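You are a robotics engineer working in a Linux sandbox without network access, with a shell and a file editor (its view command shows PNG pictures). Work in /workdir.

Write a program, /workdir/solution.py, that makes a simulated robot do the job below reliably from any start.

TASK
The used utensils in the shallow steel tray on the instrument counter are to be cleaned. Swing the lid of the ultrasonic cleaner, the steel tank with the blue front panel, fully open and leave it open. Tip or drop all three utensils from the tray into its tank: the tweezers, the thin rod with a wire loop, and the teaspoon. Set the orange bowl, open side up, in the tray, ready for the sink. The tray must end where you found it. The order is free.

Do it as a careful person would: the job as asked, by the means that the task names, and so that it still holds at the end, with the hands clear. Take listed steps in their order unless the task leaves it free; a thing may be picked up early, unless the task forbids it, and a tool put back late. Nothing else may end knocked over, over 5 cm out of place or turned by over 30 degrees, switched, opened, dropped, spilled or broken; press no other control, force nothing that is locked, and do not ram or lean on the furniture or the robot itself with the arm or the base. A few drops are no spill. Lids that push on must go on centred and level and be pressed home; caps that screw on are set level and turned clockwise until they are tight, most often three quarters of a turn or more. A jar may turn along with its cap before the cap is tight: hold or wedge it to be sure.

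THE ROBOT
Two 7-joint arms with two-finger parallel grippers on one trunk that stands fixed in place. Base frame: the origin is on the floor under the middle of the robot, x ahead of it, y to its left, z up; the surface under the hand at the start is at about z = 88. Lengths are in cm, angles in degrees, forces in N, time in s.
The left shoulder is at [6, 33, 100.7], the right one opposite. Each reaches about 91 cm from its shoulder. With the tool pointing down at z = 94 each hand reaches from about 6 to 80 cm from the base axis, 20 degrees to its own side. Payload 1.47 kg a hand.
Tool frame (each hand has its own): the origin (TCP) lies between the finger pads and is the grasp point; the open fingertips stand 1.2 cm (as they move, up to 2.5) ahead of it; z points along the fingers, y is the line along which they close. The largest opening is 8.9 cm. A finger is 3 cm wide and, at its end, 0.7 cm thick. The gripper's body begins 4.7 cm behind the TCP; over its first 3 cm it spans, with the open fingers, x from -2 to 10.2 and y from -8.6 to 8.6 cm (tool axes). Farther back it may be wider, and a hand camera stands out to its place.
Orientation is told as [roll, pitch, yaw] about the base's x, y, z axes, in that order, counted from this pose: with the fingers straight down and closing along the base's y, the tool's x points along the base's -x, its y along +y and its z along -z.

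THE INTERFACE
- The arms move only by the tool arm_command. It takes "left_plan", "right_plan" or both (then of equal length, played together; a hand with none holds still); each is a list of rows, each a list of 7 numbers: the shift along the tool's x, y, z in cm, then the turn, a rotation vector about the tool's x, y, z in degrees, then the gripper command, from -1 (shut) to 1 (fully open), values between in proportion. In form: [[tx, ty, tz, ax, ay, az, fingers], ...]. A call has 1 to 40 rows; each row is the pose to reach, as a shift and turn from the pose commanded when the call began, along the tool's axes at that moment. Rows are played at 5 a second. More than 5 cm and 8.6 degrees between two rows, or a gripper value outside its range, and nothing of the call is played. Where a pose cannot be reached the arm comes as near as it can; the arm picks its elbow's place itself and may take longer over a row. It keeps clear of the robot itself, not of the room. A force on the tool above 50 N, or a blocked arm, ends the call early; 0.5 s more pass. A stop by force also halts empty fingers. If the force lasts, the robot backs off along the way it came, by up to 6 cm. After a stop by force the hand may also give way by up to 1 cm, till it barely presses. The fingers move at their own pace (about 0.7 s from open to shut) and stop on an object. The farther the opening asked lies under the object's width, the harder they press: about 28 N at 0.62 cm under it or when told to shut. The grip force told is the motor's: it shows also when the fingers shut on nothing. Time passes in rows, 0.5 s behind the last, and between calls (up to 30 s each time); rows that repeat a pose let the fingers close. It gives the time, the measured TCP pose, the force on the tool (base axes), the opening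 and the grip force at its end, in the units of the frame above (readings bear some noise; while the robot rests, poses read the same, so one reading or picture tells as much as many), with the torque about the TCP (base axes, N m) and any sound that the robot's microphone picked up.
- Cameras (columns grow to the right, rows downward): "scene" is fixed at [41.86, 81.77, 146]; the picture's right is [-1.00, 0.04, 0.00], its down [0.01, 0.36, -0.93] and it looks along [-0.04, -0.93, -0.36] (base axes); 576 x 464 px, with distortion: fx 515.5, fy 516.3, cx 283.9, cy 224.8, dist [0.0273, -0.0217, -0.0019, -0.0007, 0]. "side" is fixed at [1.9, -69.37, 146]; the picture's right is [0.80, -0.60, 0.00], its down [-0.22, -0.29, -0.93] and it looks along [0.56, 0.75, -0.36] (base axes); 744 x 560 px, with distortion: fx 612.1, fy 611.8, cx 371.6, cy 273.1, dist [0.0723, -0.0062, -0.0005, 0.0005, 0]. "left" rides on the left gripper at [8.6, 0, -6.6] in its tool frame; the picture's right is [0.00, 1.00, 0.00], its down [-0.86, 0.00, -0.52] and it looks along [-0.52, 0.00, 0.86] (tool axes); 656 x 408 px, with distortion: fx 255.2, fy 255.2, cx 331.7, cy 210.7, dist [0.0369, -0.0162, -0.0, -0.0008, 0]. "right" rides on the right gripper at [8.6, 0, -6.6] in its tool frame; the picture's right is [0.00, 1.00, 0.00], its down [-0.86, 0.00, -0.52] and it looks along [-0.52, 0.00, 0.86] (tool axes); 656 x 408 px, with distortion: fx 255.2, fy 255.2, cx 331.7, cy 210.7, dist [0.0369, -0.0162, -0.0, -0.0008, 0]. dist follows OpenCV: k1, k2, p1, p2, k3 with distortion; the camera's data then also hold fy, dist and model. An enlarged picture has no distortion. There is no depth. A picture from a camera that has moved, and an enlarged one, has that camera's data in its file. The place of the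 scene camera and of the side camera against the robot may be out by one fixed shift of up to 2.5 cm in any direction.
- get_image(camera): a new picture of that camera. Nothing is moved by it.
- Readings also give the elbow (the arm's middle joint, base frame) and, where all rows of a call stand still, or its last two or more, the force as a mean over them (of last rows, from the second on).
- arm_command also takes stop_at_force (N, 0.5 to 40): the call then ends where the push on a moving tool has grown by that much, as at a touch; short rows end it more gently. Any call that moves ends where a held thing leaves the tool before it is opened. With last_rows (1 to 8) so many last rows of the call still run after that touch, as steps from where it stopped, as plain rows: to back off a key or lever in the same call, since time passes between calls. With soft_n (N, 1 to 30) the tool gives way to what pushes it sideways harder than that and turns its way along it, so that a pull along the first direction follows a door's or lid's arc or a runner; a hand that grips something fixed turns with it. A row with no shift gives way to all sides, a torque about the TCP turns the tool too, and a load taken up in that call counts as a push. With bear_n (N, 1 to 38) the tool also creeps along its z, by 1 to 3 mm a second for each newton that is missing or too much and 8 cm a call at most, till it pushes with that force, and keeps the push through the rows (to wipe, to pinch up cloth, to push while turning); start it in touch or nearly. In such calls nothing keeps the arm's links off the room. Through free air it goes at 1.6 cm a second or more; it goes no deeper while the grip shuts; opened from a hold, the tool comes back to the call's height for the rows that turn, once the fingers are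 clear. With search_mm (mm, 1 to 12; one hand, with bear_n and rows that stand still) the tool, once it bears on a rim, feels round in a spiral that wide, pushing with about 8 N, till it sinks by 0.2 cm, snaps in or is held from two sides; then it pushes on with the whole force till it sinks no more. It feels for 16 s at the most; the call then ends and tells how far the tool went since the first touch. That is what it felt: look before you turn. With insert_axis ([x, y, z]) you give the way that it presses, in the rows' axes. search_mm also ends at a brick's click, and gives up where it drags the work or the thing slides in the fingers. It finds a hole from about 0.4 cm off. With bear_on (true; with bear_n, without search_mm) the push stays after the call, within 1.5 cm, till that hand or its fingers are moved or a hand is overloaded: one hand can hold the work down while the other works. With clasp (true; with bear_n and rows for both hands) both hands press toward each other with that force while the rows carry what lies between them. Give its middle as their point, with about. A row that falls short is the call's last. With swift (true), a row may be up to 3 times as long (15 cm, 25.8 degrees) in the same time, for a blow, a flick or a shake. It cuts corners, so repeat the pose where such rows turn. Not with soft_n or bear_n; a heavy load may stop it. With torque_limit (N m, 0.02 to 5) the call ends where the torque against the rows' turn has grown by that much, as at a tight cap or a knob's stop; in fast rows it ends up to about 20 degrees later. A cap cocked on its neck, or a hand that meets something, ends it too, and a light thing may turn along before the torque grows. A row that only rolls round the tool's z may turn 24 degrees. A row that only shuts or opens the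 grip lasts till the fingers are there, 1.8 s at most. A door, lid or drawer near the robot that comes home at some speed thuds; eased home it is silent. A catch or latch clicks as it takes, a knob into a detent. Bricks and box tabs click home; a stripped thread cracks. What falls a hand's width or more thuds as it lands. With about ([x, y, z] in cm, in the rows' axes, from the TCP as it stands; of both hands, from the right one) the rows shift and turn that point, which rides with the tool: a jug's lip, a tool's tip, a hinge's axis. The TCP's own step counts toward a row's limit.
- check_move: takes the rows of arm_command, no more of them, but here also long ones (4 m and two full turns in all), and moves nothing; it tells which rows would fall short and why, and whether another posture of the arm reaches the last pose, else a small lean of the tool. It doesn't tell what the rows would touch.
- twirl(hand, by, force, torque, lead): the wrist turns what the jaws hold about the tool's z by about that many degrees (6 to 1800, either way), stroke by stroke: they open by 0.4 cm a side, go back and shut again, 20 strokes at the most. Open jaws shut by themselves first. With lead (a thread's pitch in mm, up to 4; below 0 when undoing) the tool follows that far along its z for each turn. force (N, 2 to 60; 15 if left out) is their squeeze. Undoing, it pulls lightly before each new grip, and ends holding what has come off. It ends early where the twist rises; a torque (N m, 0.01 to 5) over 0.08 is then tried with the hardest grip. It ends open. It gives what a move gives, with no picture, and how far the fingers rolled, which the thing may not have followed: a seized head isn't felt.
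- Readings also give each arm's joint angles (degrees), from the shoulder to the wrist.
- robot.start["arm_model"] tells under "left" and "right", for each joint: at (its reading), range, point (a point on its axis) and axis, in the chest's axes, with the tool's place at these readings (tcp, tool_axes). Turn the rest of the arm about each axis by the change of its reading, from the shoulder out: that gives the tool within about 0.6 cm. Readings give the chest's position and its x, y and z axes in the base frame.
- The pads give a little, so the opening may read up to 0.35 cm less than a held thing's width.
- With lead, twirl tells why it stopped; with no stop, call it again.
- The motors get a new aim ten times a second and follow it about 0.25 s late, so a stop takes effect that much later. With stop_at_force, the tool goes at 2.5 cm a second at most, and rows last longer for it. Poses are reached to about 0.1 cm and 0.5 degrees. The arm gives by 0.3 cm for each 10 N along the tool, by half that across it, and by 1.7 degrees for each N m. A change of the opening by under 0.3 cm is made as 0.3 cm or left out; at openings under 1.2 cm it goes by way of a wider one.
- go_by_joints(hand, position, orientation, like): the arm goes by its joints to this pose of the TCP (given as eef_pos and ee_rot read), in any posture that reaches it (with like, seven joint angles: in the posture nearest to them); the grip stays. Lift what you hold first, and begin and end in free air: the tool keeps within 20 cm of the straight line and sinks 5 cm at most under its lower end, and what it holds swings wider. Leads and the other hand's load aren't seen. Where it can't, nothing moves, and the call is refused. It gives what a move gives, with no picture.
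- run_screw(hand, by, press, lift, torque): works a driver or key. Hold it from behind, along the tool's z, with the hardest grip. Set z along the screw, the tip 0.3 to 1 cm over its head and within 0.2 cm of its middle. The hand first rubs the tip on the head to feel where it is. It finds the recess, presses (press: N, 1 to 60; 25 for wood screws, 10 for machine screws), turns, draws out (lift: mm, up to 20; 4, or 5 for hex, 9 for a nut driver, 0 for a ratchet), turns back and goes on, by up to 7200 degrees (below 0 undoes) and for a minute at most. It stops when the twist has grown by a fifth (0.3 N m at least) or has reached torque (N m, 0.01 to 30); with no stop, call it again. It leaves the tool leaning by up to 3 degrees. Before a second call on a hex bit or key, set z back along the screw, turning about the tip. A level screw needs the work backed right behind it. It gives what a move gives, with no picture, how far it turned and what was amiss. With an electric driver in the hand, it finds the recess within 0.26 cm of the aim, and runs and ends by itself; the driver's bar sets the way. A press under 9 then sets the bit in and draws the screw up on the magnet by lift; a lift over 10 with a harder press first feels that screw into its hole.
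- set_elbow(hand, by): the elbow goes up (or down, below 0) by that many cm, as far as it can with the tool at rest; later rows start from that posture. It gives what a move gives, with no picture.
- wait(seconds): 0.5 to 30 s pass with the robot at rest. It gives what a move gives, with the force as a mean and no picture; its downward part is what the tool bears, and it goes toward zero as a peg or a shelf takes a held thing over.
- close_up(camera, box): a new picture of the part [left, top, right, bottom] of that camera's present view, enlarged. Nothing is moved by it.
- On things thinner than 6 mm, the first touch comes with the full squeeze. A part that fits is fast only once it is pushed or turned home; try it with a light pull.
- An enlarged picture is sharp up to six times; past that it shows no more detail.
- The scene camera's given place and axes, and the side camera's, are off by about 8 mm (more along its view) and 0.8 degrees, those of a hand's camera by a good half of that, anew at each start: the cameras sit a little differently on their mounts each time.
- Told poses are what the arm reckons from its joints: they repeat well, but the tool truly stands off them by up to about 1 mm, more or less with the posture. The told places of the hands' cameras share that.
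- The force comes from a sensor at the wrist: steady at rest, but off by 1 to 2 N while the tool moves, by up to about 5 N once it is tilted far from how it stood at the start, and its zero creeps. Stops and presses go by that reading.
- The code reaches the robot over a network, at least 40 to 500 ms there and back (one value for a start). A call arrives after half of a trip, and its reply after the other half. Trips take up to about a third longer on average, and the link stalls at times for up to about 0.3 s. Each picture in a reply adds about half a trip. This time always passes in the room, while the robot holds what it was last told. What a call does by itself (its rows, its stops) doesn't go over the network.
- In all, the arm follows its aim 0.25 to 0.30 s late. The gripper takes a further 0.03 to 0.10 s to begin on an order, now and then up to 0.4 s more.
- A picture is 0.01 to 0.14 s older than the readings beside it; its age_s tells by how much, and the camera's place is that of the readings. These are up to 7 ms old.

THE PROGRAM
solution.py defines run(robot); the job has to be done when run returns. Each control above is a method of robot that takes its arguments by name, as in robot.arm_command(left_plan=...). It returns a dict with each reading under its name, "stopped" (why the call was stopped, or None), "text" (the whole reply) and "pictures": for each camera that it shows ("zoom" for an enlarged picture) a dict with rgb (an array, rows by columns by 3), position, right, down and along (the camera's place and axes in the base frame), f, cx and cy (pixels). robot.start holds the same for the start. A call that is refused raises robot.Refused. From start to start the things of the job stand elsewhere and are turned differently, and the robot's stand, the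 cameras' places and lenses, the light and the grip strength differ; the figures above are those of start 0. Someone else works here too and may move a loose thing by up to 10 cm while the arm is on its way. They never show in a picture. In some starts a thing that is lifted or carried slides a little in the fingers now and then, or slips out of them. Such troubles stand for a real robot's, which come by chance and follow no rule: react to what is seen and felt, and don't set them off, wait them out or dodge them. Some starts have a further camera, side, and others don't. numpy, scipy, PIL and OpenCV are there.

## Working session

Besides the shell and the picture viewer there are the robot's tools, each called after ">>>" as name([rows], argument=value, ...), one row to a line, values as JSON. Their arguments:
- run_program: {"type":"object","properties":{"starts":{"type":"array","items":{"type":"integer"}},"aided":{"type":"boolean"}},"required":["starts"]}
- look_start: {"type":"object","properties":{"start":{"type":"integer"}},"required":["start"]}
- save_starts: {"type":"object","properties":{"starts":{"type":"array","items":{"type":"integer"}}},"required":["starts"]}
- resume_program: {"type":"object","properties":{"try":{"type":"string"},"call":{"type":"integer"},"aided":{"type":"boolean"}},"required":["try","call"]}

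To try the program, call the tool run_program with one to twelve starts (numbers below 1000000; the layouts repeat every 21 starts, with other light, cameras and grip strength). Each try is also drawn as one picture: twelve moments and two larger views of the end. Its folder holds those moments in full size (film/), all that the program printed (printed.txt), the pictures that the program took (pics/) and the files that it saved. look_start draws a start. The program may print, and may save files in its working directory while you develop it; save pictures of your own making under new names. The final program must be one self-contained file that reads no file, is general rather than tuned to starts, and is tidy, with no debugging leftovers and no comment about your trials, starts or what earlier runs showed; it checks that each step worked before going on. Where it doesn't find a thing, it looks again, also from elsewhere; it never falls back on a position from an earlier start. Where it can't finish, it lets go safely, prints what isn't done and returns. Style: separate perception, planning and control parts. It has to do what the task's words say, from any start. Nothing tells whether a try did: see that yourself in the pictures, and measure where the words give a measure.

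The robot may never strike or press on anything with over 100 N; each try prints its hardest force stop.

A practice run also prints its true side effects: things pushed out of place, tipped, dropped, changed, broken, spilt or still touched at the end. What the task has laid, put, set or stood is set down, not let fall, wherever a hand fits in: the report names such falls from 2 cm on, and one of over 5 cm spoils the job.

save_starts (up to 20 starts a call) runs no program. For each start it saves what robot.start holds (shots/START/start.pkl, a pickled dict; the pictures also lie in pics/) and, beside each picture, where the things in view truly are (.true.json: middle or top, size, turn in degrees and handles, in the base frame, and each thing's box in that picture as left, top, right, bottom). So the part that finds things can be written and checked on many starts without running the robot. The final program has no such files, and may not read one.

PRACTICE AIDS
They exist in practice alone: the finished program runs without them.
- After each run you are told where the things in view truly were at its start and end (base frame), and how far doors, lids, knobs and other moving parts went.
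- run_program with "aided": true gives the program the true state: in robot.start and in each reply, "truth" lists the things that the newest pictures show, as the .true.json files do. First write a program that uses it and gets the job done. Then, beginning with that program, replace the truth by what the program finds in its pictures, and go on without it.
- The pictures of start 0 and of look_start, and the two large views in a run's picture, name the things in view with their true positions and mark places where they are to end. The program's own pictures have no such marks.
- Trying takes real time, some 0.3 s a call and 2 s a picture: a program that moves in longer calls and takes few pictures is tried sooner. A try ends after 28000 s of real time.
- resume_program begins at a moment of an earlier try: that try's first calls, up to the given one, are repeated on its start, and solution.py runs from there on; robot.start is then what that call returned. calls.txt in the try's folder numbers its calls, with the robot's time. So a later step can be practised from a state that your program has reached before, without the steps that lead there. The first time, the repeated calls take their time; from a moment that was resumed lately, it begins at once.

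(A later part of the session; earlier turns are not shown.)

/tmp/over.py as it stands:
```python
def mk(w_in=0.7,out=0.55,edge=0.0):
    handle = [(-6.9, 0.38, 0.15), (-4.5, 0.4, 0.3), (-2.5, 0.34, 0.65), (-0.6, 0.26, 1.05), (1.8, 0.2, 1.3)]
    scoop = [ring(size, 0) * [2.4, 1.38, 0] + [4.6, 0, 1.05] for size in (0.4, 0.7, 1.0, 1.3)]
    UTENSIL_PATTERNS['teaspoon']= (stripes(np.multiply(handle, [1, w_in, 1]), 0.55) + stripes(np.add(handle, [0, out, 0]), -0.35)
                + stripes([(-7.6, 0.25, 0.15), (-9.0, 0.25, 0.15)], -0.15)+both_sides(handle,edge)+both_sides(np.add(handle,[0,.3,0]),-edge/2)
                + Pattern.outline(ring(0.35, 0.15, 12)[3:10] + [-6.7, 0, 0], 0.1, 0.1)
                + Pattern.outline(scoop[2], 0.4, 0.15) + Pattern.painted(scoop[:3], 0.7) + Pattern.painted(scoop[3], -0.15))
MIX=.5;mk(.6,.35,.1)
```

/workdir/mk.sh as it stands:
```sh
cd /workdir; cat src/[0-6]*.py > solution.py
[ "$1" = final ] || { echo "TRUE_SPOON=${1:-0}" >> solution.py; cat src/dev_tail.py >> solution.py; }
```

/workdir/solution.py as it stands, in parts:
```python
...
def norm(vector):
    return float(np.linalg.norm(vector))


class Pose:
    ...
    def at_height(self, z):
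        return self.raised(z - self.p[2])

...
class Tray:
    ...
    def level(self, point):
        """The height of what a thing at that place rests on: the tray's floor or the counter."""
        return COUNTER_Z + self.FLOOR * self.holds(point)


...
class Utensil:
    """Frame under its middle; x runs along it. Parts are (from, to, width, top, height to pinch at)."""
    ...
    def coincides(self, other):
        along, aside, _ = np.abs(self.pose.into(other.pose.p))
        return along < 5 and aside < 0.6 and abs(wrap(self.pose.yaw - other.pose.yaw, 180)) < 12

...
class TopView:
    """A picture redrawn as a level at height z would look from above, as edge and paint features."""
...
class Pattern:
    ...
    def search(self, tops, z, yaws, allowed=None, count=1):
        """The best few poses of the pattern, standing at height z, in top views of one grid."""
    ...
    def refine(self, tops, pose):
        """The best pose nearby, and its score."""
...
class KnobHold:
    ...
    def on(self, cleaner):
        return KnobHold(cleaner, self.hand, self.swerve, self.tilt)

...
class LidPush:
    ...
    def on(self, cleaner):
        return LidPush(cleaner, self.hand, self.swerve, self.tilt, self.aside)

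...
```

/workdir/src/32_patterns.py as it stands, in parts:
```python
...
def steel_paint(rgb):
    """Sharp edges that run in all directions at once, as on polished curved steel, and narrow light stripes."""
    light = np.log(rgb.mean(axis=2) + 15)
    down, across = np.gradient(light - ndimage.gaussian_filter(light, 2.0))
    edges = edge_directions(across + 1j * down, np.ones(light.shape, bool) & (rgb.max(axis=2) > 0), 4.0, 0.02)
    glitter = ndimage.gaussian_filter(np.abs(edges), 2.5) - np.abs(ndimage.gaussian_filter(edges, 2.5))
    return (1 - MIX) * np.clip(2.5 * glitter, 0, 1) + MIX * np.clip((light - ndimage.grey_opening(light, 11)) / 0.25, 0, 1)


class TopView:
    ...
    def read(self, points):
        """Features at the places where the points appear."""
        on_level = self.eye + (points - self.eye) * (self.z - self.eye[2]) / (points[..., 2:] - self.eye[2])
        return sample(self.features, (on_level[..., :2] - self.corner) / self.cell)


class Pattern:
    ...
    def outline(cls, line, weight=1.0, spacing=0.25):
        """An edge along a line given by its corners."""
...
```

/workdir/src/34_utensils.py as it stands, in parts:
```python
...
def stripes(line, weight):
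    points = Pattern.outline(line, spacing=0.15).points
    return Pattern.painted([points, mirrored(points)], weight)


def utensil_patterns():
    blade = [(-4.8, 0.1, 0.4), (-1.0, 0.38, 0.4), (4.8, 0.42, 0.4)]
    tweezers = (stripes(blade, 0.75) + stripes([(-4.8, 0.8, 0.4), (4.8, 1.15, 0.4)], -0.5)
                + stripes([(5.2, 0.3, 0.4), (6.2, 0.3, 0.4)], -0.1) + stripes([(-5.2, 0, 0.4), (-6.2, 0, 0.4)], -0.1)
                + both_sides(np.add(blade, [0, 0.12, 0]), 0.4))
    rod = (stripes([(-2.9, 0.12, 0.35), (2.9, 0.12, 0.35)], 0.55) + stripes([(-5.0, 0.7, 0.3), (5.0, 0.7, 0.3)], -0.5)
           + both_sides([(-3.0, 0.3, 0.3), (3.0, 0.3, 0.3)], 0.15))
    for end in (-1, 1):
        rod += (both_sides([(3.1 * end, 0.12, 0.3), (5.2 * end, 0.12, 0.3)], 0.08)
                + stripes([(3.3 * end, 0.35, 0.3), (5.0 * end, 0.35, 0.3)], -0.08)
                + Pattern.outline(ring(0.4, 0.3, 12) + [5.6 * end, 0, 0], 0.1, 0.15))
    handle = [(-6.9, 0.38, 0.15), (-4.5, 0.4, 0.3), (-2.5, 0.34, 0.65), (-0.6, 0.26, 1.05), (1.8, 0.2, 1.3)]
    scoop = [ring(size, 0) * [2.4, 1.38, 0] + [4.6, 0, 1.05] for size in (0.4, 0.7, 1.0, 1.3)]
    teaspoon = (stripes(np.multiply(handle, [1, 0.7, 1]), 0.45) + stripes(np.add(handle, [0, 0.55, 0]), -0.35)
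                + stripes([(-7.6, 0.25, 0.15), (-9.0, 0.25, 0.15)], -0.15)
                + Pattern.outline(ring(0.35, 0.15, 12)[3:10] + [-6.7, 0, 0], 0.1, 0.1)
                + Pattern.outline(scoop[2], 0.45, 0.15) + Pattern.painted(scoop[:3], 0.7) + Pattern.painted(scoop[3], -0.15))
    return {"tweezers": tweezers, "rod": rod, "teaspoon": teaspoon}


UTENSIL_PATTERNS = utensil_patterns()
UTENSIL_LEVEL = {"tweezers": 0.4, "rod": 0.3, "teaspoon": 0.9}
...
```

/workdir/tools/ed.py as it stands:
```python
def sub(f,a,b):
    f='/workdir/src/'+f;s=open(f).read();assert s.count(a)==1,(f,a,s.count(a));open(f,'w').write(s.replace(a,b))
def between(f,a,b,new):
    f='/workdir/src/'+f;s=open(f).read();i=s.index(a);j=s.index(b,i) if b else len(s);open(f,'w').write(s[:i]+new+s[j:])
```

```bash
cd /workdir && cat > /tmp/e.py <<'E'
exec(open('/workdir/tools/ed.py').read())
sub('32_patterns.py','(1 - MIX) * np.clip(2.5 * glitter, 0, 1) + MIX *','0.65 * np.clip(2.5 * glitter, 0, 1) + 0.35 *')
sub('34_utensils.py','[1, 0.7, 1]), 0.45) + stripes(np.add(handle, [0, 0.55, 0]), -0.35)','[1, 0.7, 1]), 0.55) + stripes(np.add(handle, [0, 0.35, 0]), -0.35)')
sub('34_utensils.py','Pattern.outline(scoop[2], 0.45, 0.15)','Pattern.outline(scoop[2], 0.4, 0.15)')
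E
python3 /tmp/e.py; rm /tmp/over.py; python3 tools/evalu.py /tmp/set1.pkl tray rod,tweezers all | sed 's/np.float64//';  python3 tools/evalu.py /tmp/set1.pkl near rod,tweezers | sed 's/np.float64//'
```

```text
rod n 74 missed [] time 0.9
  score [0.61 0.7  0.77 0.86] along -0.02 0.14 aside 0.01 0.07 0.25 yaw 0.9 flipped 0
  weakest
     start21 3 [0.61, -0.04, 0.05, -0.8, 0.0] ((0.46), [31.1, -1.7], 88, ['rod'])
     start28 19 [0.62, -0.05, 0.05, -0.9, 0.0] ((0.44), [36.7, -6.3], 88, ['tweezers'])
     start21 7 [0.66, -0.02, -0.01, -0.4, 0.0] ((0.49), [31.1, -2.1], 86, ['rod'])
     start21 5 [0.67, 0.22, 0.03, -0.0, 0.0] ((0.48), [31.1, -2.1], 88, ['rod'])
  worst aside
     start53 76 [0.75, -0.97, 0.25, -3.0, 14.0] ((0.33), [44.8, -6.7], 91, [])
     start47 51 [0.79, -0.01, -0.17, -1.4, 0.0] ((0.45), [36.9, -6.9], 89, ['tweezers'])
     start47 52 [0.82, -0.03, -0.17, -1.3, 0.0] ((0.48), [31.5, -1.9], 93, ['rod'])
     start47 54 [0.82, 0.06, -0.17, 1.5, 0.0] ((0.33), [39.9, -1.7], 92, [])
  strongest false
     start21 1 [0.77, -0.1, 0.02, -1.7, 0.0] ((0.7), [38.5, -14.3], 93, [])
     start21 2 [0.77, 0.03, 0.04, -0.6, 0.0] ((0.62), [34.2, -5.8], 46, ['tweezers'])
     start21 8 [0.78, -0.02, 0.15, 0.9, 0.0] ((0.6), [38.1, -7.0], 95, ['tweezers'])
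     start21 4 [0.76, 0.02, 0.12, 0.7, 0.0] ((0.59), [34.2, -5.9], 48, ['tweezers'])
  strongest false when absent
     start55 85 None ((0.37), [34.8, 9.9], 0, [])
     start24 18 None ((0.36), [39.7, -1.8], 92, [])
     start53 78 None ((0.35), [45.0, -13.8], 92, [])
tweezers n 30 missed [] time 0.9
  score [0.68 0.73 0.82 1.01] along 0.09 0.15 aside -0.0 0.06 0.16 yaw 0.4 flipped 0
  weakest
     start28 19 [0.68, -0.04, 0.03, -0.4, 0.0] ((0.46), [31.0, -3.8], -91, ['rod'])
     start24 13 [0.69, 0.2, 0.01, 0.8, 0.0] ((0.53), [31.6, -3.1], 89, ['rod'])
     start21 10 [0.72, -0.08, 0.11, -0.4, 0.0] ((0.61), [31.1, -4.1], 85, ['rod'])
     start39 20 [0.73, 0.27, -0.08, 0.8, 0.0] ((0.5), [31.9, -6.7], -82, ['rod'])
  worst aside
     start47 51 [0.82, 0.1, -0.16, -0.3, 0.0] ((0.55), [31.3, -3.1], 96, ['rod'])
     start21 10 [0.72, -0.08, 0.11, -0.4, 0.0] ((0.61), [31.1, -4.1], 85, ['rod'])
     start43 39 [0.8, 0.19, 0.1, -0.1, 0.0] ((0.54), [35.9, -4.0], -91, ['rod'])
     start21 8 [0.85, -0.1, 0.08, 0.1, 90.0] ((0.61), [31.2, -4.1], 85, ['rod'])
  strongest false
     start21 8 [0.85, -0.1, 0.08, 0.1, 90.0] ((0.61), [31.2, -4.1], 85, ['rod'])
     start21 9 None ((0.61), [31.2, -3.7], 86, ['rod'])
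     start21 10 [0.72, -0.08, 0.11, -0.4, 0.0] ((0.61), [31.1, -4.1], 85, ['rod'])
     start21 6 [0.92, 0.11, -0.01, 0.0, 90.0] ((0.6), [31.2, -3.8], 84, ['rod'])
  strongest false when absent
     start21 9 None ((0.61), [31.2, -3.7], 86, ['rod'])
     start21 1 None ((0.59), [38.7, -12.3], 89, [])
     start21 11 None ((0.59), [31.1, -4.1], 85, ['rod'])
rod n 38 missed [] time 0.1
  score [0.58 0.74 0.79 0.87] along -0.06 0.17 aside -0.01 0.06 0.15 yaw 0.8 flipped 0
  weakest
     start47 41 [0.58, -0.06, -0.15, -0.2, 0.0] (0, None)
     start21 17 [0.59, -0.17, -0.03, -1.3, 0.0] (0, None)
     start42 24 [0.7, -0.03, -0.05, -0.4, 0.0] (0, None)
     start28 21 [0.73, -0.21, 0.09, 0.5, 0.0] (0, None)
  worst aside
     start47 41 [0.58, -0.06, -0.15, -0.2, 0.0] (0, None)
     start47 42 [0.77, 0.03, -0.13, 1.1, 0.0] (0, None)
     start48 46 [0.76, -0.1, -0.12, -0.0, 0.0] (0, None)
     start53 61 [0.8, -0.01, -0.11, -1.6, 0.0] (0, None)
  strongest false
     start24 7 [0.79, -0.05, 0.02, 2.1, 0.0] (0, None)
     start24 8 [0.85, -0.11, 0.06, 0.2, 0.0] (0, None)
     start24 9 [0.85, -0.16, 0.02, -0.2, 0.0] (0, None)
     start39 11 [0.81, 0.06, -0.0, -0.1, 0.0] (0, None)
  strongest false when absent
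tweezers n 28 missed [] time 0.1
  score [0.71 0.76 0.83 0.88] along 0.18 0.13 aside -0.02 0.04 0.09 yaw 0.5 flipped 0
  weakest
     start42 24 [0.71, -0.12, -0.01, 0.3, 90.0] (0, None)
     start21 4 [0.75, 0.02, 0.09, 0.6, 90.0] (0, None)
     start39 10 [0.75, 0.15, -0.03, 0.1, 0.0] (0, None)
     start24 6 [0.76, 0.14, -0.01, 0.7, 0.0] (0, None)
  worst aside
     start21 4 [0.75, 0.02, 0.09, 0.6, 90.0] (0, None)
     start47 40 [0.84, 0.28, -0.08, -0.1, 0.0] (0, None)
     start48 44 [0.83, 0.13, -0.08, 0.0, 0.0] ((0.35), [42.2, -5.1], 88, [])
     start42 23 [0.85, 0.11, -0.07, 0.0, 0.0] ((0.35), [37.3, -5.1], 89, [])
  strongest false
     start21 0 [0.79, 0.05, -0.03, -0.4, 0.0] ((0.37), [37.2, -4.6], 88, [])
     start42 23 [0.85, 0.11, -0.07, 0.0, 0.0] ((0.35), [37.3, -5.1], 89, [])
     start48 44 [0.83, 0.13, -0.08, 0.0, 0.0] ((0.35), [42.2, -5.1], 88, [])
     start48 45 [0.81, 0.23, -0.06, -0.3, 0.0] ((0.34), [41.0, -7.8], 88, [])
  strongest false when absent
```

```bash
cd /workdir && cat > /tmp/e.py <<'E'
exec(open('/workdir/tools/ed.py').read())
between('34_utensils.py','UTENSIL_LEVEL = ',None,'''UTENSIL_LEVEL = {"tweezers": 0.4, "rod": 0.3, "teaspoon": 0.9}
UTENSIL_PAINT = {"tweezers": brass_paint, "rod": brass_paint, "teaspoon": steel_paint}
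UTENSIL_SCORE = {"tweezers": 0.56, "rod": 0.52, "teaspoon": 0.66}      # the least that counts as a find


def utensil_candidates(kind, views, middle, reach, z, yaws, allowed):
    """Likely poses of a utensil that lies on the level z, each with how well it fits (from 1 on: found)."""
    pattern = UTENSIL_PATTERNS[kind]
    tops = [TopView(view, middle, reach, z + UTENSIL_LEVEL[kind], 0.1, UTENSIL_PAINT[kind]) for view in views]
    found = (pattern.refine(tops, pose, 0.0) for pose in pattern.search(tops, z, yaws, allowed, count=6))
    return sorted(((score / UTENSIL_SCORE[kind], Utensil(kind, pose)) for pose, score in found),
                  key=lambda pair: -pair[0])


def find_utensils(kinds, views, middle, reach, level, allowed):
    """At most one utensil of each kind, no two in the same place. level(point) is what they lie on."""
    candidates = []
    for kind in kinds:
        yaws = range(0, 180 if kind == "rod" else 360, 4)
        candidates += utensil_candidates(kind, views, middle, reach, level(middle), yaws, lambda pose: allowed(pose.p))
    found = []
    find_utensils.debug = [max([0] + [f for f, u in candidates if u.kind == kind]) for kind in kinds]
    for fit, utensil in sorted(candidates, key=lambda pair: -pair[0]):
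        if fit >= 1 and all(utensil.kind != known.kind and not utensil.coincides(known) for known in found):
            found.append(Utensil(utensil.kind, utensil.pose.at_height(level(utensil.pose.p))))
    return found


def follow_utensil(view, utensil):
    """A better estimate of a utensil by a near picture; None if it is no longer there."""
    pose = utensil.pose
    found = utensil_candidates(utensil.kind, [view], pose.p, 10, pose.p[2], pose.yaw + np.arange(-6, 7, 2),
                               lambda near: norm(near.p - pose.p) < 1.2)
    follow_utensil.debug = found[0][0] if found else 0
    return found[0][1] if found and found[0][0] > 0.85 else None
''')
E
python3 /tmp/e.py; sh mk.sh 0; python3 -c "import ast;ast.parse(open('solution.py').read())"; cat tools/summ.py
```

```text
import json,glob,pickle,sys
import numpy as np
for s in range(int(sys.argv[1]),int(sys.argv[2])):
    T={}
    for f in glob.glob(f'shots/{s}/pics/*.true.json'):
        for t in json.load(open(f))['things']: T[t['name']]=t
    d=pickle.load(open(f'shots/{s}/start.pkl','rb'))
    print('==',s,list(d['pictures']),d['left_eef_pos'],d['right_eef_pos'],d['chest position'], d['pictures']['right']['rgb'].shape, d['pictures']['right']['f'])
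    for n in sorted(T):
        t=T[n]
        if 'dial' in n or 'button' in n: continue
        print('  ',n[-14:].ljust(14),{k:v for k,v in t.items() if k not in('name','box','moves','tilt','now')})
```

>>> run_program(starts=[57,58,59,60,61,62], aided=true)

```text
start 57: the program ran to its end; ended at 256 s after 116 calls; force stops 0; side effects: none; picture: runs/016_start57/film.png
truly, at the start (base frame, cm): ultrasonic cleaner lid middle [58.0, -8.7, 106.5], turned to -0.0 degrees (shut 0.0, open 100.0); used tweezers middle [36.5, -5.0, 88.8], turned 93.0 degrees; ultrasonic cleaner middle [58.1, -8.7, 97.0], turned -99.0 degrees; used extractor middle [31.5, -5.0, 88.7], turned 93.0 degrees; teaspoon middle [29.5, -5.0, 89.1], turned 90.0 degrees; orange mask bowl middle [29.1, 18.8, 90.6], turned 42.0 degrees; used instrument tray middle [34.0, -5.0, 89.2], turned 90.0 degrees; ultrasonic cleaner start button middle [48.4, -16.2, 93.0], slid to -0.0 (shut 0.0, open 0.2); ultrasonic cleaner minutes dial middle [50.2, 0.7, 93.0], turned to 0.0 degrees (shut 0.0, open 120.0)
truly, at the end (base frame, cm): ultrasonic cleaner lid middle [67.9, -10.3, 115.1], turned to 100.0 degrees (shut 0.0, open 100.0); used tweezers middle [58.1, -8.3, 97.8], turned 64.0 degrees; ultrasonic cleaner middle [58.1, -8.7, 97.0], turned -99.0 degrees; used extractor middle [58.1, -8.9, 98.8], turned 81.0 degrees; teaspoon middle [58.6, -8.5, 98.1], turned 98.0 degrees; orange mask bowl middle [34.0, -5.6, 91.0], turned 41.0 degrees; used instrument tray middle [34.0, -5.0, 89.2], turned 90.0 degrees; tweezers pouch middle [41.0, 39.0, 88.5], turned -90.0 degrees; pouch sealer seconds dial middle [49.5, 57.3, 93.8], turned to 0.0 degrees (shut 0.0, open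 120.0); extractor pouch middle [41.0, 50.0, 88.5], turned -86.0 degrees; ultrasonic cleaner start button middle [48.4, -16.2, 93.0], slid to -0.0 (shut 0.0, open 0.2); tap spout middle [70.7, -59.0, 113.0], turned to 0.0 degrees (shut 0.0, open 60.0); disinfectant spray trigger middle [76.1, 37.0, 106.0], turned to -0.0 degrees (shut 0.0, open 20.0)
truly, parts that move: ultrasonic cleaner lid turns from 0 (shut) to 100 (open) degrees: -0 at the start, -0 to 100 on the way, 100 at the end; ultrasonic cleaner start button slides from 0 (shut) to 2 (open) mm: -0 at the start, -0 to -0 on the way, -0 at the end; ultrasonic cleaner minutes dial turns from 0 (shut) to 120 (open) degrees: 0 at the start, 0 to 0 on the way, 0 at the end; tap spout turns from 0 (shut) to 60 (open) degrees: 0 at the start, 0 to 0 on the way, 0 at the end; pouch sealer seconds dial turns from 0 (shut) to 120 (open) degrees: 0 at the start, 0 to 0 on the way, 0 at the end; disinfectant spray trigger turns from 0 (shut) to 20 (open) degrees: -0 at the start, -0 to -0 on the way, -0 at the end; instrument counter tray door turns from 0 (shut) to 100 (open) degrees: 0 at the start, 0 to 0 on the way, 0 at the end
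Done.

start 58: the program ran to its end; ended at 258 s after 117 calls; force stops 0; side effects: none; picture: runs/016_start58/film.png
truly, at the start (base frame, cm): ultrasonic cleaner lid middle [57.4, -2.6, 106.5], turned to -0.0 degrees (shut 0.0, open 100.0); used tweezers middle [36.5, 0.0, 88.8], turned 93.0 degrees; ultrasonic cleaner middle [57.5, -2.6, 97.0], turned -73.0 degrees; used extractor middle [31.5, 0.0, 88.7], turned 93.0 degrees; teaspoon middle [29.5, 0.0, 89.1], turned 90.0 degrees; orange mask bowl middle [45.4, 27.2, 90.6], turned 47.0 degrees; used instrument tray middle [34.0, 0.0, 89.2], turned 90.0 degrees; ultrasonic cleaner minutes dial middle [46.2, 2.3, 93.0], turned to 0.0 degrees (shut 0.0, open 120.0); ultrasonic cleaner start button middle [52.2, -13.7, 93.0], slid to -0.0 (shut 0.0, open 0.2)
truly, at the end (base frame, cm): ultrasonic cleaner lid middle [67.0, 0.4, 115.1], turned to 100.0 degrees (shut 0.0, open 100.0); used tweezers middle [60.5, -1.3, 97.8], turned 84.0 degrees; ultrasonic cleaner middle [57.5, -2.6, 97.0], turned -73.0 degrees; used extractor middle [53.7, -2.9, 97.7], turned 82.0 degrees; teaspoon middle [58.5, -2.2, 98.1], turned 91.0 degrees; orange mask bowl middle [34.0, -0.2, 91.0], turned 46.0 degrees; used instrument tray middle [34.0, 0.0, 89.2], turned 90.0 degrees; tweezers pouch middle [41.0, 44.0, 88.5], turned -90.0 degrees; tap spout middle [70.7, -54.0, 113.0], turned to 0.0 degrees (shut 0.0, open 60.0); extractor pouch middle [41.0, 55.0, 88.5], turned -86.0 degrees; pouch sealer seconds dial middle [49.5, 62.3, 93.8], turned to 0.0 degrees (shut 0.0, open 120.0); ultrasonic cleaner start button middle [52.2, -13.7, 93.0], slid to -0.0 (shut 0.0, open 0.2); measuring jug middle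 [64.6, 25.6, 95.5], turned -170.0 degrees; disinfectant spray trigger middle [76.0, 42.0, 106.0], turned to -0.0 degrees (shut 0.0, open 20.0)
truly, parts that move: ultrasonic cleaner lid turns from 0 (shut) to 100 (open) degrees: -0 at the start, -0 to 100 on the way, 100 at the end; ultrasonic cleaner minutes dial turns from 0 (shut) to 120 (open) degrees: 0 at the start, 0 to 0 on the way, 0 at the end; ultrasonic cleaner start button slides from 0 (shut) to 2 (open) mm: -0 at the start, -0 to -0 on the way, -0 at the end; pouch sealer seconds dial turns from 0 (shut) to 120 (open) degrees: 0 at the start, 0 to 0 on the way, 0 at the end; disinfectant spray trigger turns from 0 (shut) to 20 (open) degrees: -0 at the start, -0 to -0 on the way, -0 at the end; tap spout turns from 0 (shut) to 60 (open) degrees: 0 at the start, 0 to 0 on the way, 0 at the end; instrument counter tray door turns from 0 (shut) to 100 (open) degrees: 0 at the start, 0 to 0 on the way, 0 at the end; instrument counter pouch top drawer slides from 0 (shut) to 368 (open) mm: 0 at the start, 0 to 0 on the way, 0 at the end
Done.

start 59: the program ran to its end; ended at 272 s after 118 calls; force stops 0; side effects: none; picture: runs/016_start59/film.png
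truly, at the start (base frame, cm): ultrasonic cleaner lid middle [58.2, -21.3, 106.5], turned to -0.0 degrees (shut 0.0, open 100.0); used tweezers middle [41.5, -10.0, 88.8], turned 93.0 degrees; ultrasonic cleaner middle [58.3, -21.3, 97.0], turned -102.0 degrees; used extractor middle [36.5, -10.0, 88.7], turned 93.0 degrees; teaspoon middle [34.5, -10.0, 89.1], turned 90.0 degrees; orange mask bowl middle [40.4, 13.3, 90.6], turned 14.0 degrees; used instrument tray middle [39.0, -10.0, 89.2], turned 90.0 degrees
truly, at the end (base frame, cm): ultrasonic cleaner lid middle [68.0, -23.3, 115.1], turned to 100.0 degrees (shut 0.0, open 100.0); used tweezers middle [57.2, -20.7, 97.8], turned 69.0 degrees; ultrasonic cleaner middle [58.3, -21.3, 97.0], turned -102.0 degrees; used extractor middle [54.9, -21.4, 97.7], turned 88.0 degrees; teaspoon middle [57.7, -21.5, 98.6], turned 76.0 degrees; orange mask bowl middle [38.7, -10.5, 91.0], turned 11.0 degrees; used instrument tray middle [39.0, -10.0, 89.2], turned 90.0 degrees; ultrasonic cleaner start button middle [48.2, -28.4, 93.0], slid to -0.0 (shut 0.0, open 0.2); tweezers pouch middle [46.0, 34.0, 88.5], turned -90.0 degrees; pouch sealer seconds dial middle [54.5, 52.3, 93.8], turned to 0.0 degrees (shut 0.0, open 120.0); extractor pouch middle [46.0, 45.0, 88.5], turned -86.0 degrees; ultrasonic cleaner minutes dial middle [50.8, -11.5, 93.0], turned to 0.0 degrees (shut 0.0, open 120.0)
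truly, parts that move: ultrasonic cleaner lid turns from 0 (shut) to 100 (open) degrees: -0 at the start, -0 to 100 on the way, 100 at the end; ultrasonic cleaner minutes dial turns from 0 (shut) to 120 (open) degrees: 0 at the start, 0 to 0 on the way, 0 at the end; ultrasonic cleaner start button slides from 0 (shut) to 2 (open) mm: -0 at the start, -0 to -0 on the way, -0 at the end; pouch sealer seconds dial turns from 0 (shut) to 120 (open) degrees: 0 at the start, 0 to 0 on the way, 0 at the end; tap spout turns from 0 (shut) to 60 (open) degrees: 0 at the start, 0 to 0 on the way, 0 at the end; instrument counter tray door turns from 0 (shut) to 100 (open) degrees: 0 at the start, 0 to 0 on the way, 0 at the end
Done.

start 60: the program ran to its end; ended at 452 s after 171 calls; force stops 0; side effects: none; picture: runs/016_start60/film.png
truly, at the start (base frame, cm): ultrasonic cleaner lid middle [58.9, -1.5, 106.5], turned to -0.0 degrees (shut 0.0, open 100.0); used tweezers middle [36.5, -5.0, 88.8], turned 93.0 degrees; ultrasonic cleaner middle [59.0, -1.3, 97.0], turned -12.0 degrees; used extractor middle [31.5, -5.0, 88.7], turned 93.0 degrees; teaspoon middle [29.5, -5.0, 89.1], turned 90.0 degrees; orange mask bowl middle [37.2, 24.0, 90.6], turned 61.0 degrees; used instrument tray middle [34.0, -5.0, 89.2], turned 90.0 degrees
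truly, at the end (base frame, cm): ultrasonic cleaner lid middle [61.0, 8.4, 115.1], turned to 100.0 degrees (shut 0.0, open 100.0); used tweezers middle [58.7, -4.0, 97.8], turned -20.0 degrees; ultrasonic cleaner middle [59.0, -1.4, 97.0], turned -12.0 degrees; used extractor middle [46.0, -2.9, 106.2], turned -11.0 degrees; teaspoon middle [58.8, -1.4, 98.1], turned -12.0 degrees; orange mask bowl middle [33.9, -5.2, 91.0], turned 58.0 degrees; used instrument tray middle [34.0, -5.0, 89.2], turned 90.0 degrees; tweezers pouch middle [41.0, 39.0, 88.5], turned -90.0 degrees; pouch sealer seconds dial middle [49.5, 57.3, 93.8], turned to 0.0 degrees (shut 0.0, open 120.0); extractor pouch middle [41.0, 50.0, 88.5], turned -86.0 degrees; tap spout middle [70.7, -59.0, 113.0], turned to 0.0 degrees (shut 0.0, open 60.0); disinfectant spray trigger middle [76.1, 37.0, 106.0], turned to -0.0 degrees (shut 0.0, open 20.0)
truly, parts that move: ultrasonic cleaner lid turns from 0 (shut) to 100 (open) degrees: -0 at the start, -0 to 100 on the way, 100 at the end; ultrasonic cleaner minutes dial turns from 0 (shut) to 120 (open) degrees: 0 at the start, 0 to 0 on the way, 0 at the end; ultrasonic cleaner start button slides from 0 (shut) to 2 (open) mm: -0 at the start, -0 to -0 on the way, -0 at the end; pouch sealer seconds dial turns from 0 (shut) to 120 (open) degrees: 0 at the start, 0 to 0 on the way, 0 at the end; disinfectant spray trigger turns from 0 (shut) to 20 (open) degrees: -0 at the start, -0 to -0 on the way, -0 at the end; tap spout turns from 0 (shut) to 60 (open) degrees: 0 at the start, 0 to 0 on the way, 0 at the end; instrument counter tray door turns from 0 (shut) to 100 (open) degrees: 0 at the start, 0 to 0 on the way, 0 at the end
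A step failed: a finger came down on something beside the tweezers.
A step failed: the held thing slipped out of the fingers.
A step failed: a utensil is nowhere to be seen.
A step failed: a utensil is nowhere to be seen.
A step failed: a utensil is nowhere to be seen.
Not done: the rod isn't known to be in the tank.

start 61: the program ran to its end; ended at 240 s after 117 calls; force stops 0; side effects: none; picture: runs/016_start61/film.png
truly, at the start (base frame, cm): ultrasonic cleaner lid middle [57.9, -5.0, 106.5], turned to -0.0 degrees (shut 0.0, open 100.0); used tweezers middle [36.5, -5.0, 88.8], turned 93.0 degrees; ultrasonic cleaner middle [58.0, -5.0, 97.0], turned -90.0 degrees; used extractor middle [31.5, -5.0, 88.7], turned 93.0 degrees; teaspoon middle [29.5, -5.0, 89.1], turned 90.0 degrees; orange mask bowl middle [27.6, 16.9, 90.6], turned -33.0 degrees; used instrument tray middle [34.0, -5.0, 89.2], turned 90.0 degrees; ultrasonic cleaner start button middle [49.6, -14.0, 93.0], slid to -0.0 (shut 0.0, open 0.2); ultrasonic cleaner minutes dial middle [48.7, 3.0, 93.0], turned to 0.0 degrees (shut 0.0, open 120.0)
truly, at the end (base frame, cm): ultrasonic cleaner lid middle [68.0, -5.0, 115.1], turned to 100.0 degrees (shut 0.0, open 100.0); used tweezers middle [61.4, -5.1, 97.8], turned 70.0 degrees; ultrasonic cleaner middle [58.0, -5.0, 97.0], turned -90.0 degrees; used extractor middle [57.7, -5.3, 97.7], turned 81.0 degrees; teaspoon middle [59.8, -5.3, 98.1], turned 81.0 degrees; orange mask bowl middle [33.8, -5.3, 91.0], turned -35.0 degrees; used instrument tray middle [34.0, -5.0, 89.2], turned 90.0 degrees; tweezers pouch middle [41.0, 39.0, 88.5], turned -90.0 degrees; pouch sealer seconds dial middle [49.5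, 57.3, 93.8], turned to 0.0 degrees (shut 0.0, open 120.0); extractor pouch middle [41.0, 50.0, 88.5], turned -86.0 degrees; tap spout middle [70.7, -59.0, 113.0], turned to 0.0 degrees (shut 0.0, open 60.0); ultrasonic cleaner start button middle [49.6, -14.0, 93.0], slid to -0.0 (shut 0.0, open 0.2); disinfectant spray trigger middle [76.1, 37.0, 106.0], turned to -0.0 degrees (shut 0.0, open 20.0)
truly, parts that move: ultrasonic cleaner lid turns from 0 (shut) to 100 (open) degrees: -0 at the start, -0 to 100 on the way, 100 at the end; ultrasonic cleaner start button slides from 0 (shut) to 2 (open) mm: -0 at the start, -0 to -0 on the way, -0 at the end; ultrasonic cleaner minutes dial turns from 0 (shut) to 120 (open) degrees: 0 at the start, 0 to 0 on the way, 0 at the end; pouch sealer seconds dial turns from 0 (shut) to 120 (open) degrees: 0 at the start, 0 to 0 on the way, 0 at the end; disinfectant spray trigger turns from 0 (shut) to 20 (open) degrees: -0 at the start, -0 to -0 on the way, -0 at the end; tap spout turns from 0 (shut) to 60 (open) degrees: 0 at the start, 0 to 0 on the way, 0 at the end; instrument counter tray door turns from 0 (shut) to 100 (open) degrees: 0 at the start, 0 to 0 on the way, 0 at the end; instrument counter pouch top drawer slides from 0 (shut) to 368 (open) mm: 0 at the start, 0 to 0 on the way, 0 at the end
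Done.

start 62: the program ran to its end; ended at 242 s after 116 calls; force stops 0; side effects: none; picture: runs/016_start62/film.png
truly, at the start (base frame, cm): ultrasonic cleaner lid middle [61.8, -11.7, 106.5], turned to -0.0 degrees (shut 0.0, open 100.0); used tweezers middle [41.5, -5.0, 88.8], turned 93.0 degrees; ultrasonic cleaner middle [61.9, -11.8, 97.0], turned -107.0 degrees; used extractor middle [36.5, -5.0, 88.7], turned 93.0 degrees; teaspoon middle [34.5, -5.0, 89.1], turned 90.0 degrees; orange mask bowl middle [45.8, 15.3, 90.6], turned -9.0 degrees; used instrument tray middle [39.0, -5.0, 89.2], turned 90.0 degrees; ultrasonic cleaner start button middle [51.2, -17.9, 93.0], slid to -0.0 (shut 0.0, open 0.2)
truly, at the end (base frame, cm): ultrasonic cleaner lid middle [71.4, -14.7, 115.1], turned to 100.0 degrees (shut 0.0, open 100.0); used tweezers middle [63.5, -12.2, 97.8], turned 48.0 degrees; ultrasonic cleaner middle [61.9, -11.8, 97.0], turned -107.0 degrees; used extractor middle [59.5, -11.8, 97.7], turned 85.0 degrees; teaspoon middle [63.5, -13.0, 98.1], turned 84.0 degrees; orange mask bowl middle [38.8, -5.3, 91.0], turned -10.0 degrees; used instrument tray middle [39.0, -5.0, 89.2], turned 90.0 degrees; tweezers pouch middle [46.0, 39.0, 88.5], turned -90.0 degrees; extractor pouch middle [46.0, 50.0, 88.5], turned -86.0 degrees; ultrasonic cleaner start button middle [51.2, -17.9, 93.0], slid to -0.0 (shut 0.0, open 0.2); pouch sealer seconds dial middle [54.5, 57.3, 93.8], turned to 0.0 degrees (shut 0.0, open 120.0)
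truly, parts that move: ultrasonic cleaner lid turns from 0 (shut) to 100 (open) degrees: -0 at the start, -0 to 100 on the way, 100 at the end; ultrasonic cleaner start button slides from 0 (shut) to 2 (open) mm: -0 at the start, -0 to -0 on the way, -0 at the end; ultrasonic cleaner minutes dial turns from 0 (shut) to 120 (open) degrees: 0 at the start, 0 to 0 on the way, 0 at the end; pouch sealer seconds dial turns from 0 (shut) to 120 (open) degrees: 0 at the start, 0 to 0 on the way, 0 at the end; disinfectant spray trigger turns from 0 (shut) to 20 (open) degrees: -0 at the start, -0 to -0 on the way, -0 at the end; instrument counter tray door turns from 0 (shut) to 100 (open) degrees: 0 at the start, 0 to 0 on the way, 0 at the end; instrument counter pouch top drawer slides from 0 (shut) to 368 (open) mm: 0 at the start, 0 to 0 on the way, 0 at the end; instrument counter pouch second drawer slides from 0 (shut) to 368 (open) mm: 0 at the start, 0 to 0 on the way, 0 at the end
Done.
```

```bash
cd /workdir && grep -n "SAY\|SEE\|truth" runs/016_start60/log.txt | cut -c1-200 | head -90; grep -h "SEE find_utensils\|SEE follow_ut" runs/016_start{57,58,59,61,62}/log.txt | sed 's/.*\] \[/[/; s/SEE follow_utensil.*) /f /' | tr '\n' ' '
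```

```text
1:      truth ultrasonic cleaner lid [58.9, -1.5, 106.5] None None -0.0
2:      truth used tweezers [36.5, -5.0, 88.8] 93.0 0 None
3:      truth ultrasonic cleaner [59.0, -1.3, 97.0] -12.0 0 None
4:      truth used extractor [31.5, -5.0, 88.7] 93.0 0 None
5:      truth teaspoon [29.5, -5.0, 89.1] 90.0 0 None
6:      truth orange mask bowl [37.2, 24.0, 90.6] 61.0 0 None
7:      truth used instrument tray [34.0, -5.0, 89.2] 90.0 0 None
9:      truth measuring jug [64.6, 20.6, 95.5] -170.0 0 None
15:SEE find_cleaner ('Cleaner', [59.13, -1.25, 88.0], 78.0) [0.81 0.65]
16:SEE find_tray ('Tray', [34.25, -5.32, 88.0], 90.0) [0.69 0.47 0.2 ]
17:SEE find_bowl ('Bowl', [37.28, 24.01, 88.0], 0.0, 0) [0.23 0.16 5.19]
23:SEE find_knob ('Cleaner', [58.98, -1.27, 88.0], 78.0) 0.96
28:      truth ultrasonic cleaner lid [59.3, 0.4, 112.1] None None 39.8
36:      truth ultrasonic cleaner lid [61.0, 8.4, 115.1] None None 100.0
47:SEE find_cleaner None [0.51 0.13]
48:SEE find_tank ('Cleaner', [58.98, -1.27, 88.0], 78.0) [0.61 0.61 0.43]
51:SEE find_tray ('Tray', [34.17, -5.12, 88.0], 90.0) [0.75 0.4  0.38]
52:SEE find_utensils [('teaspoon', [29.57, -4.61, 88.4], 92.9), ('rod', [31.57, -5.0, 88.4], 92.0), ('tweezers', [36.56, -4.78, 88.4], 92.5)] [1.43 1.47 1.48]
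56:SEE follow_utensil ('tweezers', [36.53, -4.75, 88.4], 92.6) 1.56
58:      truth used tweezers [37.6, -0.5, 88.8] 93.0 0 None
64:SAY A step failed: a finger came down on something beside the tweezers.
68:SEE find_tray ('Tray', [34.08, -5.16, 88.0], 90.1) [0.75 0.7  0.34]
69:SEE find_utensils [('tweezers', [37.71, -0.45, 88.4], 92.2), ('teaspoon', [29.52, -4.57, 88.4], 91.6), ('rod', [31.56, -4.98, 88.4], 91.9)] [1.56 1.47 1.47]
73:SEE follow_utensil ('tweezers', [37.69, -0.36, 88.4], 92.5) 1.51
81:      truth used tweezers [37.8, -0.5, 88.8] 94.0 0 None
83:      truth used tweezers [37.6, -0.4, 90.2] 94.0 0 None
87:      truth used tweezers [37.3, -0.5, 93.3] 93.0 1 None
89:      truth used tweezers [59.2, -1.4, 112.0] -12.0 16 None
91:SEE find_tank ('Cleaner', [58.98, -1.27, 88.0], 78.0) [0.62 0.62 0.49]
93:      truth used tweezers [59.3, -1.4, 104.0] -11.0 16 None
95:      truth used tweezers [58.7, -4.0, 97.8] -20.0 180 None
100:SEE find_tray ('Tray', [34.08, -5.15, 88.0], 89.9) [0.74 0.7  0.53]
101:SEE find_utensils [('rod', [31.55, -4.95, 88.4], 91.9), ('teaspoon', [29.53, -4.57, 88.4], 92.1)] [1.   1.51 1.5 ]
105:SEE follow_utensil ('teaspoon', [29.56, -4.96, 88.4], 90.0) 1.63
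111:      truth teaspoon [29.6, -5.0, 89.1] 90.0 5 None
114:      truth used extractor [31.7, -5.0, 88.7] 92.0 0 None
115:      truth teaspoon [29.8, -5.0, 89.1] 90.0 11 None
117:      truth teaspoon [30.1, -5.0, 90.6] 90.0 11 None
121:      truth teaspoon [30.7, -5.0, 93.6] 90.0 11 None
123:      truth teaspoon [59.4, -1.6, 111.9] -13.0 12 None
125:SEE find_tank ('Cleaner', [58.98, -1.27, 88.0], 78.0) [0.51 0.53 1.47]
127:      truth teaspoon [59.0, -1.5, 103.9] -12.0 12 None
129:      truth teaspoon [58.8, -1.4, 98.1] -12.0 5 None
134:SEE find_tray ('Tray', [34.06, -4.96, 88.0], 89.9) [0.79 0.75 0.32]
135:SEE find_utensils [('rod', [31.7, -4.88, 88.4], 91.7)] [0.98 1.61 0.74]
139:SEE follow_utensil ('rod', [31.66, -4.9, 88.4], 92.1) 1.61
147:      truth used extractor [31.9, -5.0, 88.7] 92.0 0 None
149:      truth used extractor [31.9, -5.0, 90.1] 92.0 0 None
153:      truth used extractor [31.7, -5.0, 93.2] 92.0 0 None
155:      truth used extractor [46.0, -2.9, 106.2] -11.0 90 None
157:SAY A step failed: the held thing slipped out of the fingers.
161:SEE find_tray ('Tray', [34.06, -5.01, 88.0], 90.0) [0.82 0.75 0.34]
162:SEE find_utensils [] [0.73 0.66 0.76]
165:SEE find_tray ('Tray', [34.06, -5.05, 88.0], 89.9) [0.78 0.33 0.32]
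166:SEE find_utensils [] [0.73 0.64 0.7 ]
169:SEE find_tray ('Tray', [34.08, -5.03, 88.0], 89.5) [0.78 0.36 0.31]
170:SEE find_utensils [] [0.69 0.72 0.53]
175:SEE find_utensils [] [0.63]
178:SEE find_utensils [] [0.64]
181:SEE find_utensils [] [0.59]
182:SAY A step failed: a utensil is nowhere to be seen.
185:SEE find_tray ('Tray', [34.08, -5.07, 88.0], 90.0) [0.83 0.75 0.36]
186:SEE find_utensils [] [0.75 0.64 0.78]
189:SEE find_tray ('Tray', [34.08, -4.62, 88.0], 90.0) [0.79 0.57 0.34]
190:SEE find_utensils [] [0.73 0.63 0.71]
193:SEE find_tray ('Tray', [34.08, -4.8, 88.0], 89.9) [0.76 0.38 0.29]
194:SEE find_utensils [] [0.68 0.7  0.55]
199:SEE find_utensils [] [0.59]
202:SEE find_utensils [] [0.59]
205:SEE find_utensils [] [0.57]
206:SAY A step failed: a utensil is nowhere to be seen.
209:SEE find_tray ('Tray', [34.08, -5.1, 88.0], 90.0) [0.83 0.44 0.35]
210:SEE find_utensils [] [0.75 0.64 0.77]
213:SEE find_tray ('Tray', [34.07, -5.14, 88.0], 89.9) [0.77 0.34 0.32]
214:SEE find_utensils [] [0.73 0.63 0.7 ]
217:SEE find_tray ('Tray', [34.08, -4.97, 88.0], 89.6) [0.76 0.36 0.3 ]
218:SEE find_utensils [] [0.66 0.59 0.57]
223:SEE find_utensils [] [0.65]
226:SEE find_utensils [] [0.62]
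229:SEE find_utensils [] [0.58]
230:SAY A step failed: a utensil is nowhere to be seen.
233:SEE find_tray ('Tray', [34.08, -5.01, 88.0], 90.0) [0.82 0.74 0.34]
234:SEE find_utensils [] [0.74 0.63 0.75]
237:SEE find_tray ('Tray', [34.07, -5.06, 88.0], 89.9) [0.78 0.34 0.33]
238:SEE find_utensils [] [0.73 0.63 0.69]
241:SEE find_tray ('Tray', [34.07, -5.03, 88.0], 89.8) [0.78 0.38 0.31]
242:SEE find_utensils [] [0.66 0.71 0.54]
248:SEE find_bowl ('Bowl', [37.23, 23.97, 88.0], 0.0, 0) [0.12 0.06 1.36]
252:SEE follow_bowl ('Bowl', [37.12, 23.78, 88.0], 0.0, 0) []
255:SEE follow_bowl ('Bowl', [37.06, 23.7, 88.0], 0.0, 0) []
[1.48 1.42 1.57] f 1.48 [0.98 1.43 1.5 ] f 1.58 [0.84 1.25 0.73] f 1.61 [0.71 0.64 0.8 ] [1.44 1.43 1.66] f 1.5 [0.99 1.46 1.66] f 1.66 [1.   1.54 0.83] f 1.58 [0.7  0.65 0.79] [1.44 1.49 1.55] f 1.53 [0.96 1.47 1.63] f 1.57 [0.97 1.64 0.71] f 1.63 [0.69 0.66 0.72] [1.51 1.47 1.6 ] f 1.5 [0.99 1.45 1.56] f 1.55 [0.92 1.42 0.76] f 1.54 [0.71 0.65 0.78] [1.35 1.42 1.56] f 1.5 [0.98 1.42 1.55] f 1.5 [0.69 0.64 1.55] f 1.6 [0.69 0.65 0.66] 
```

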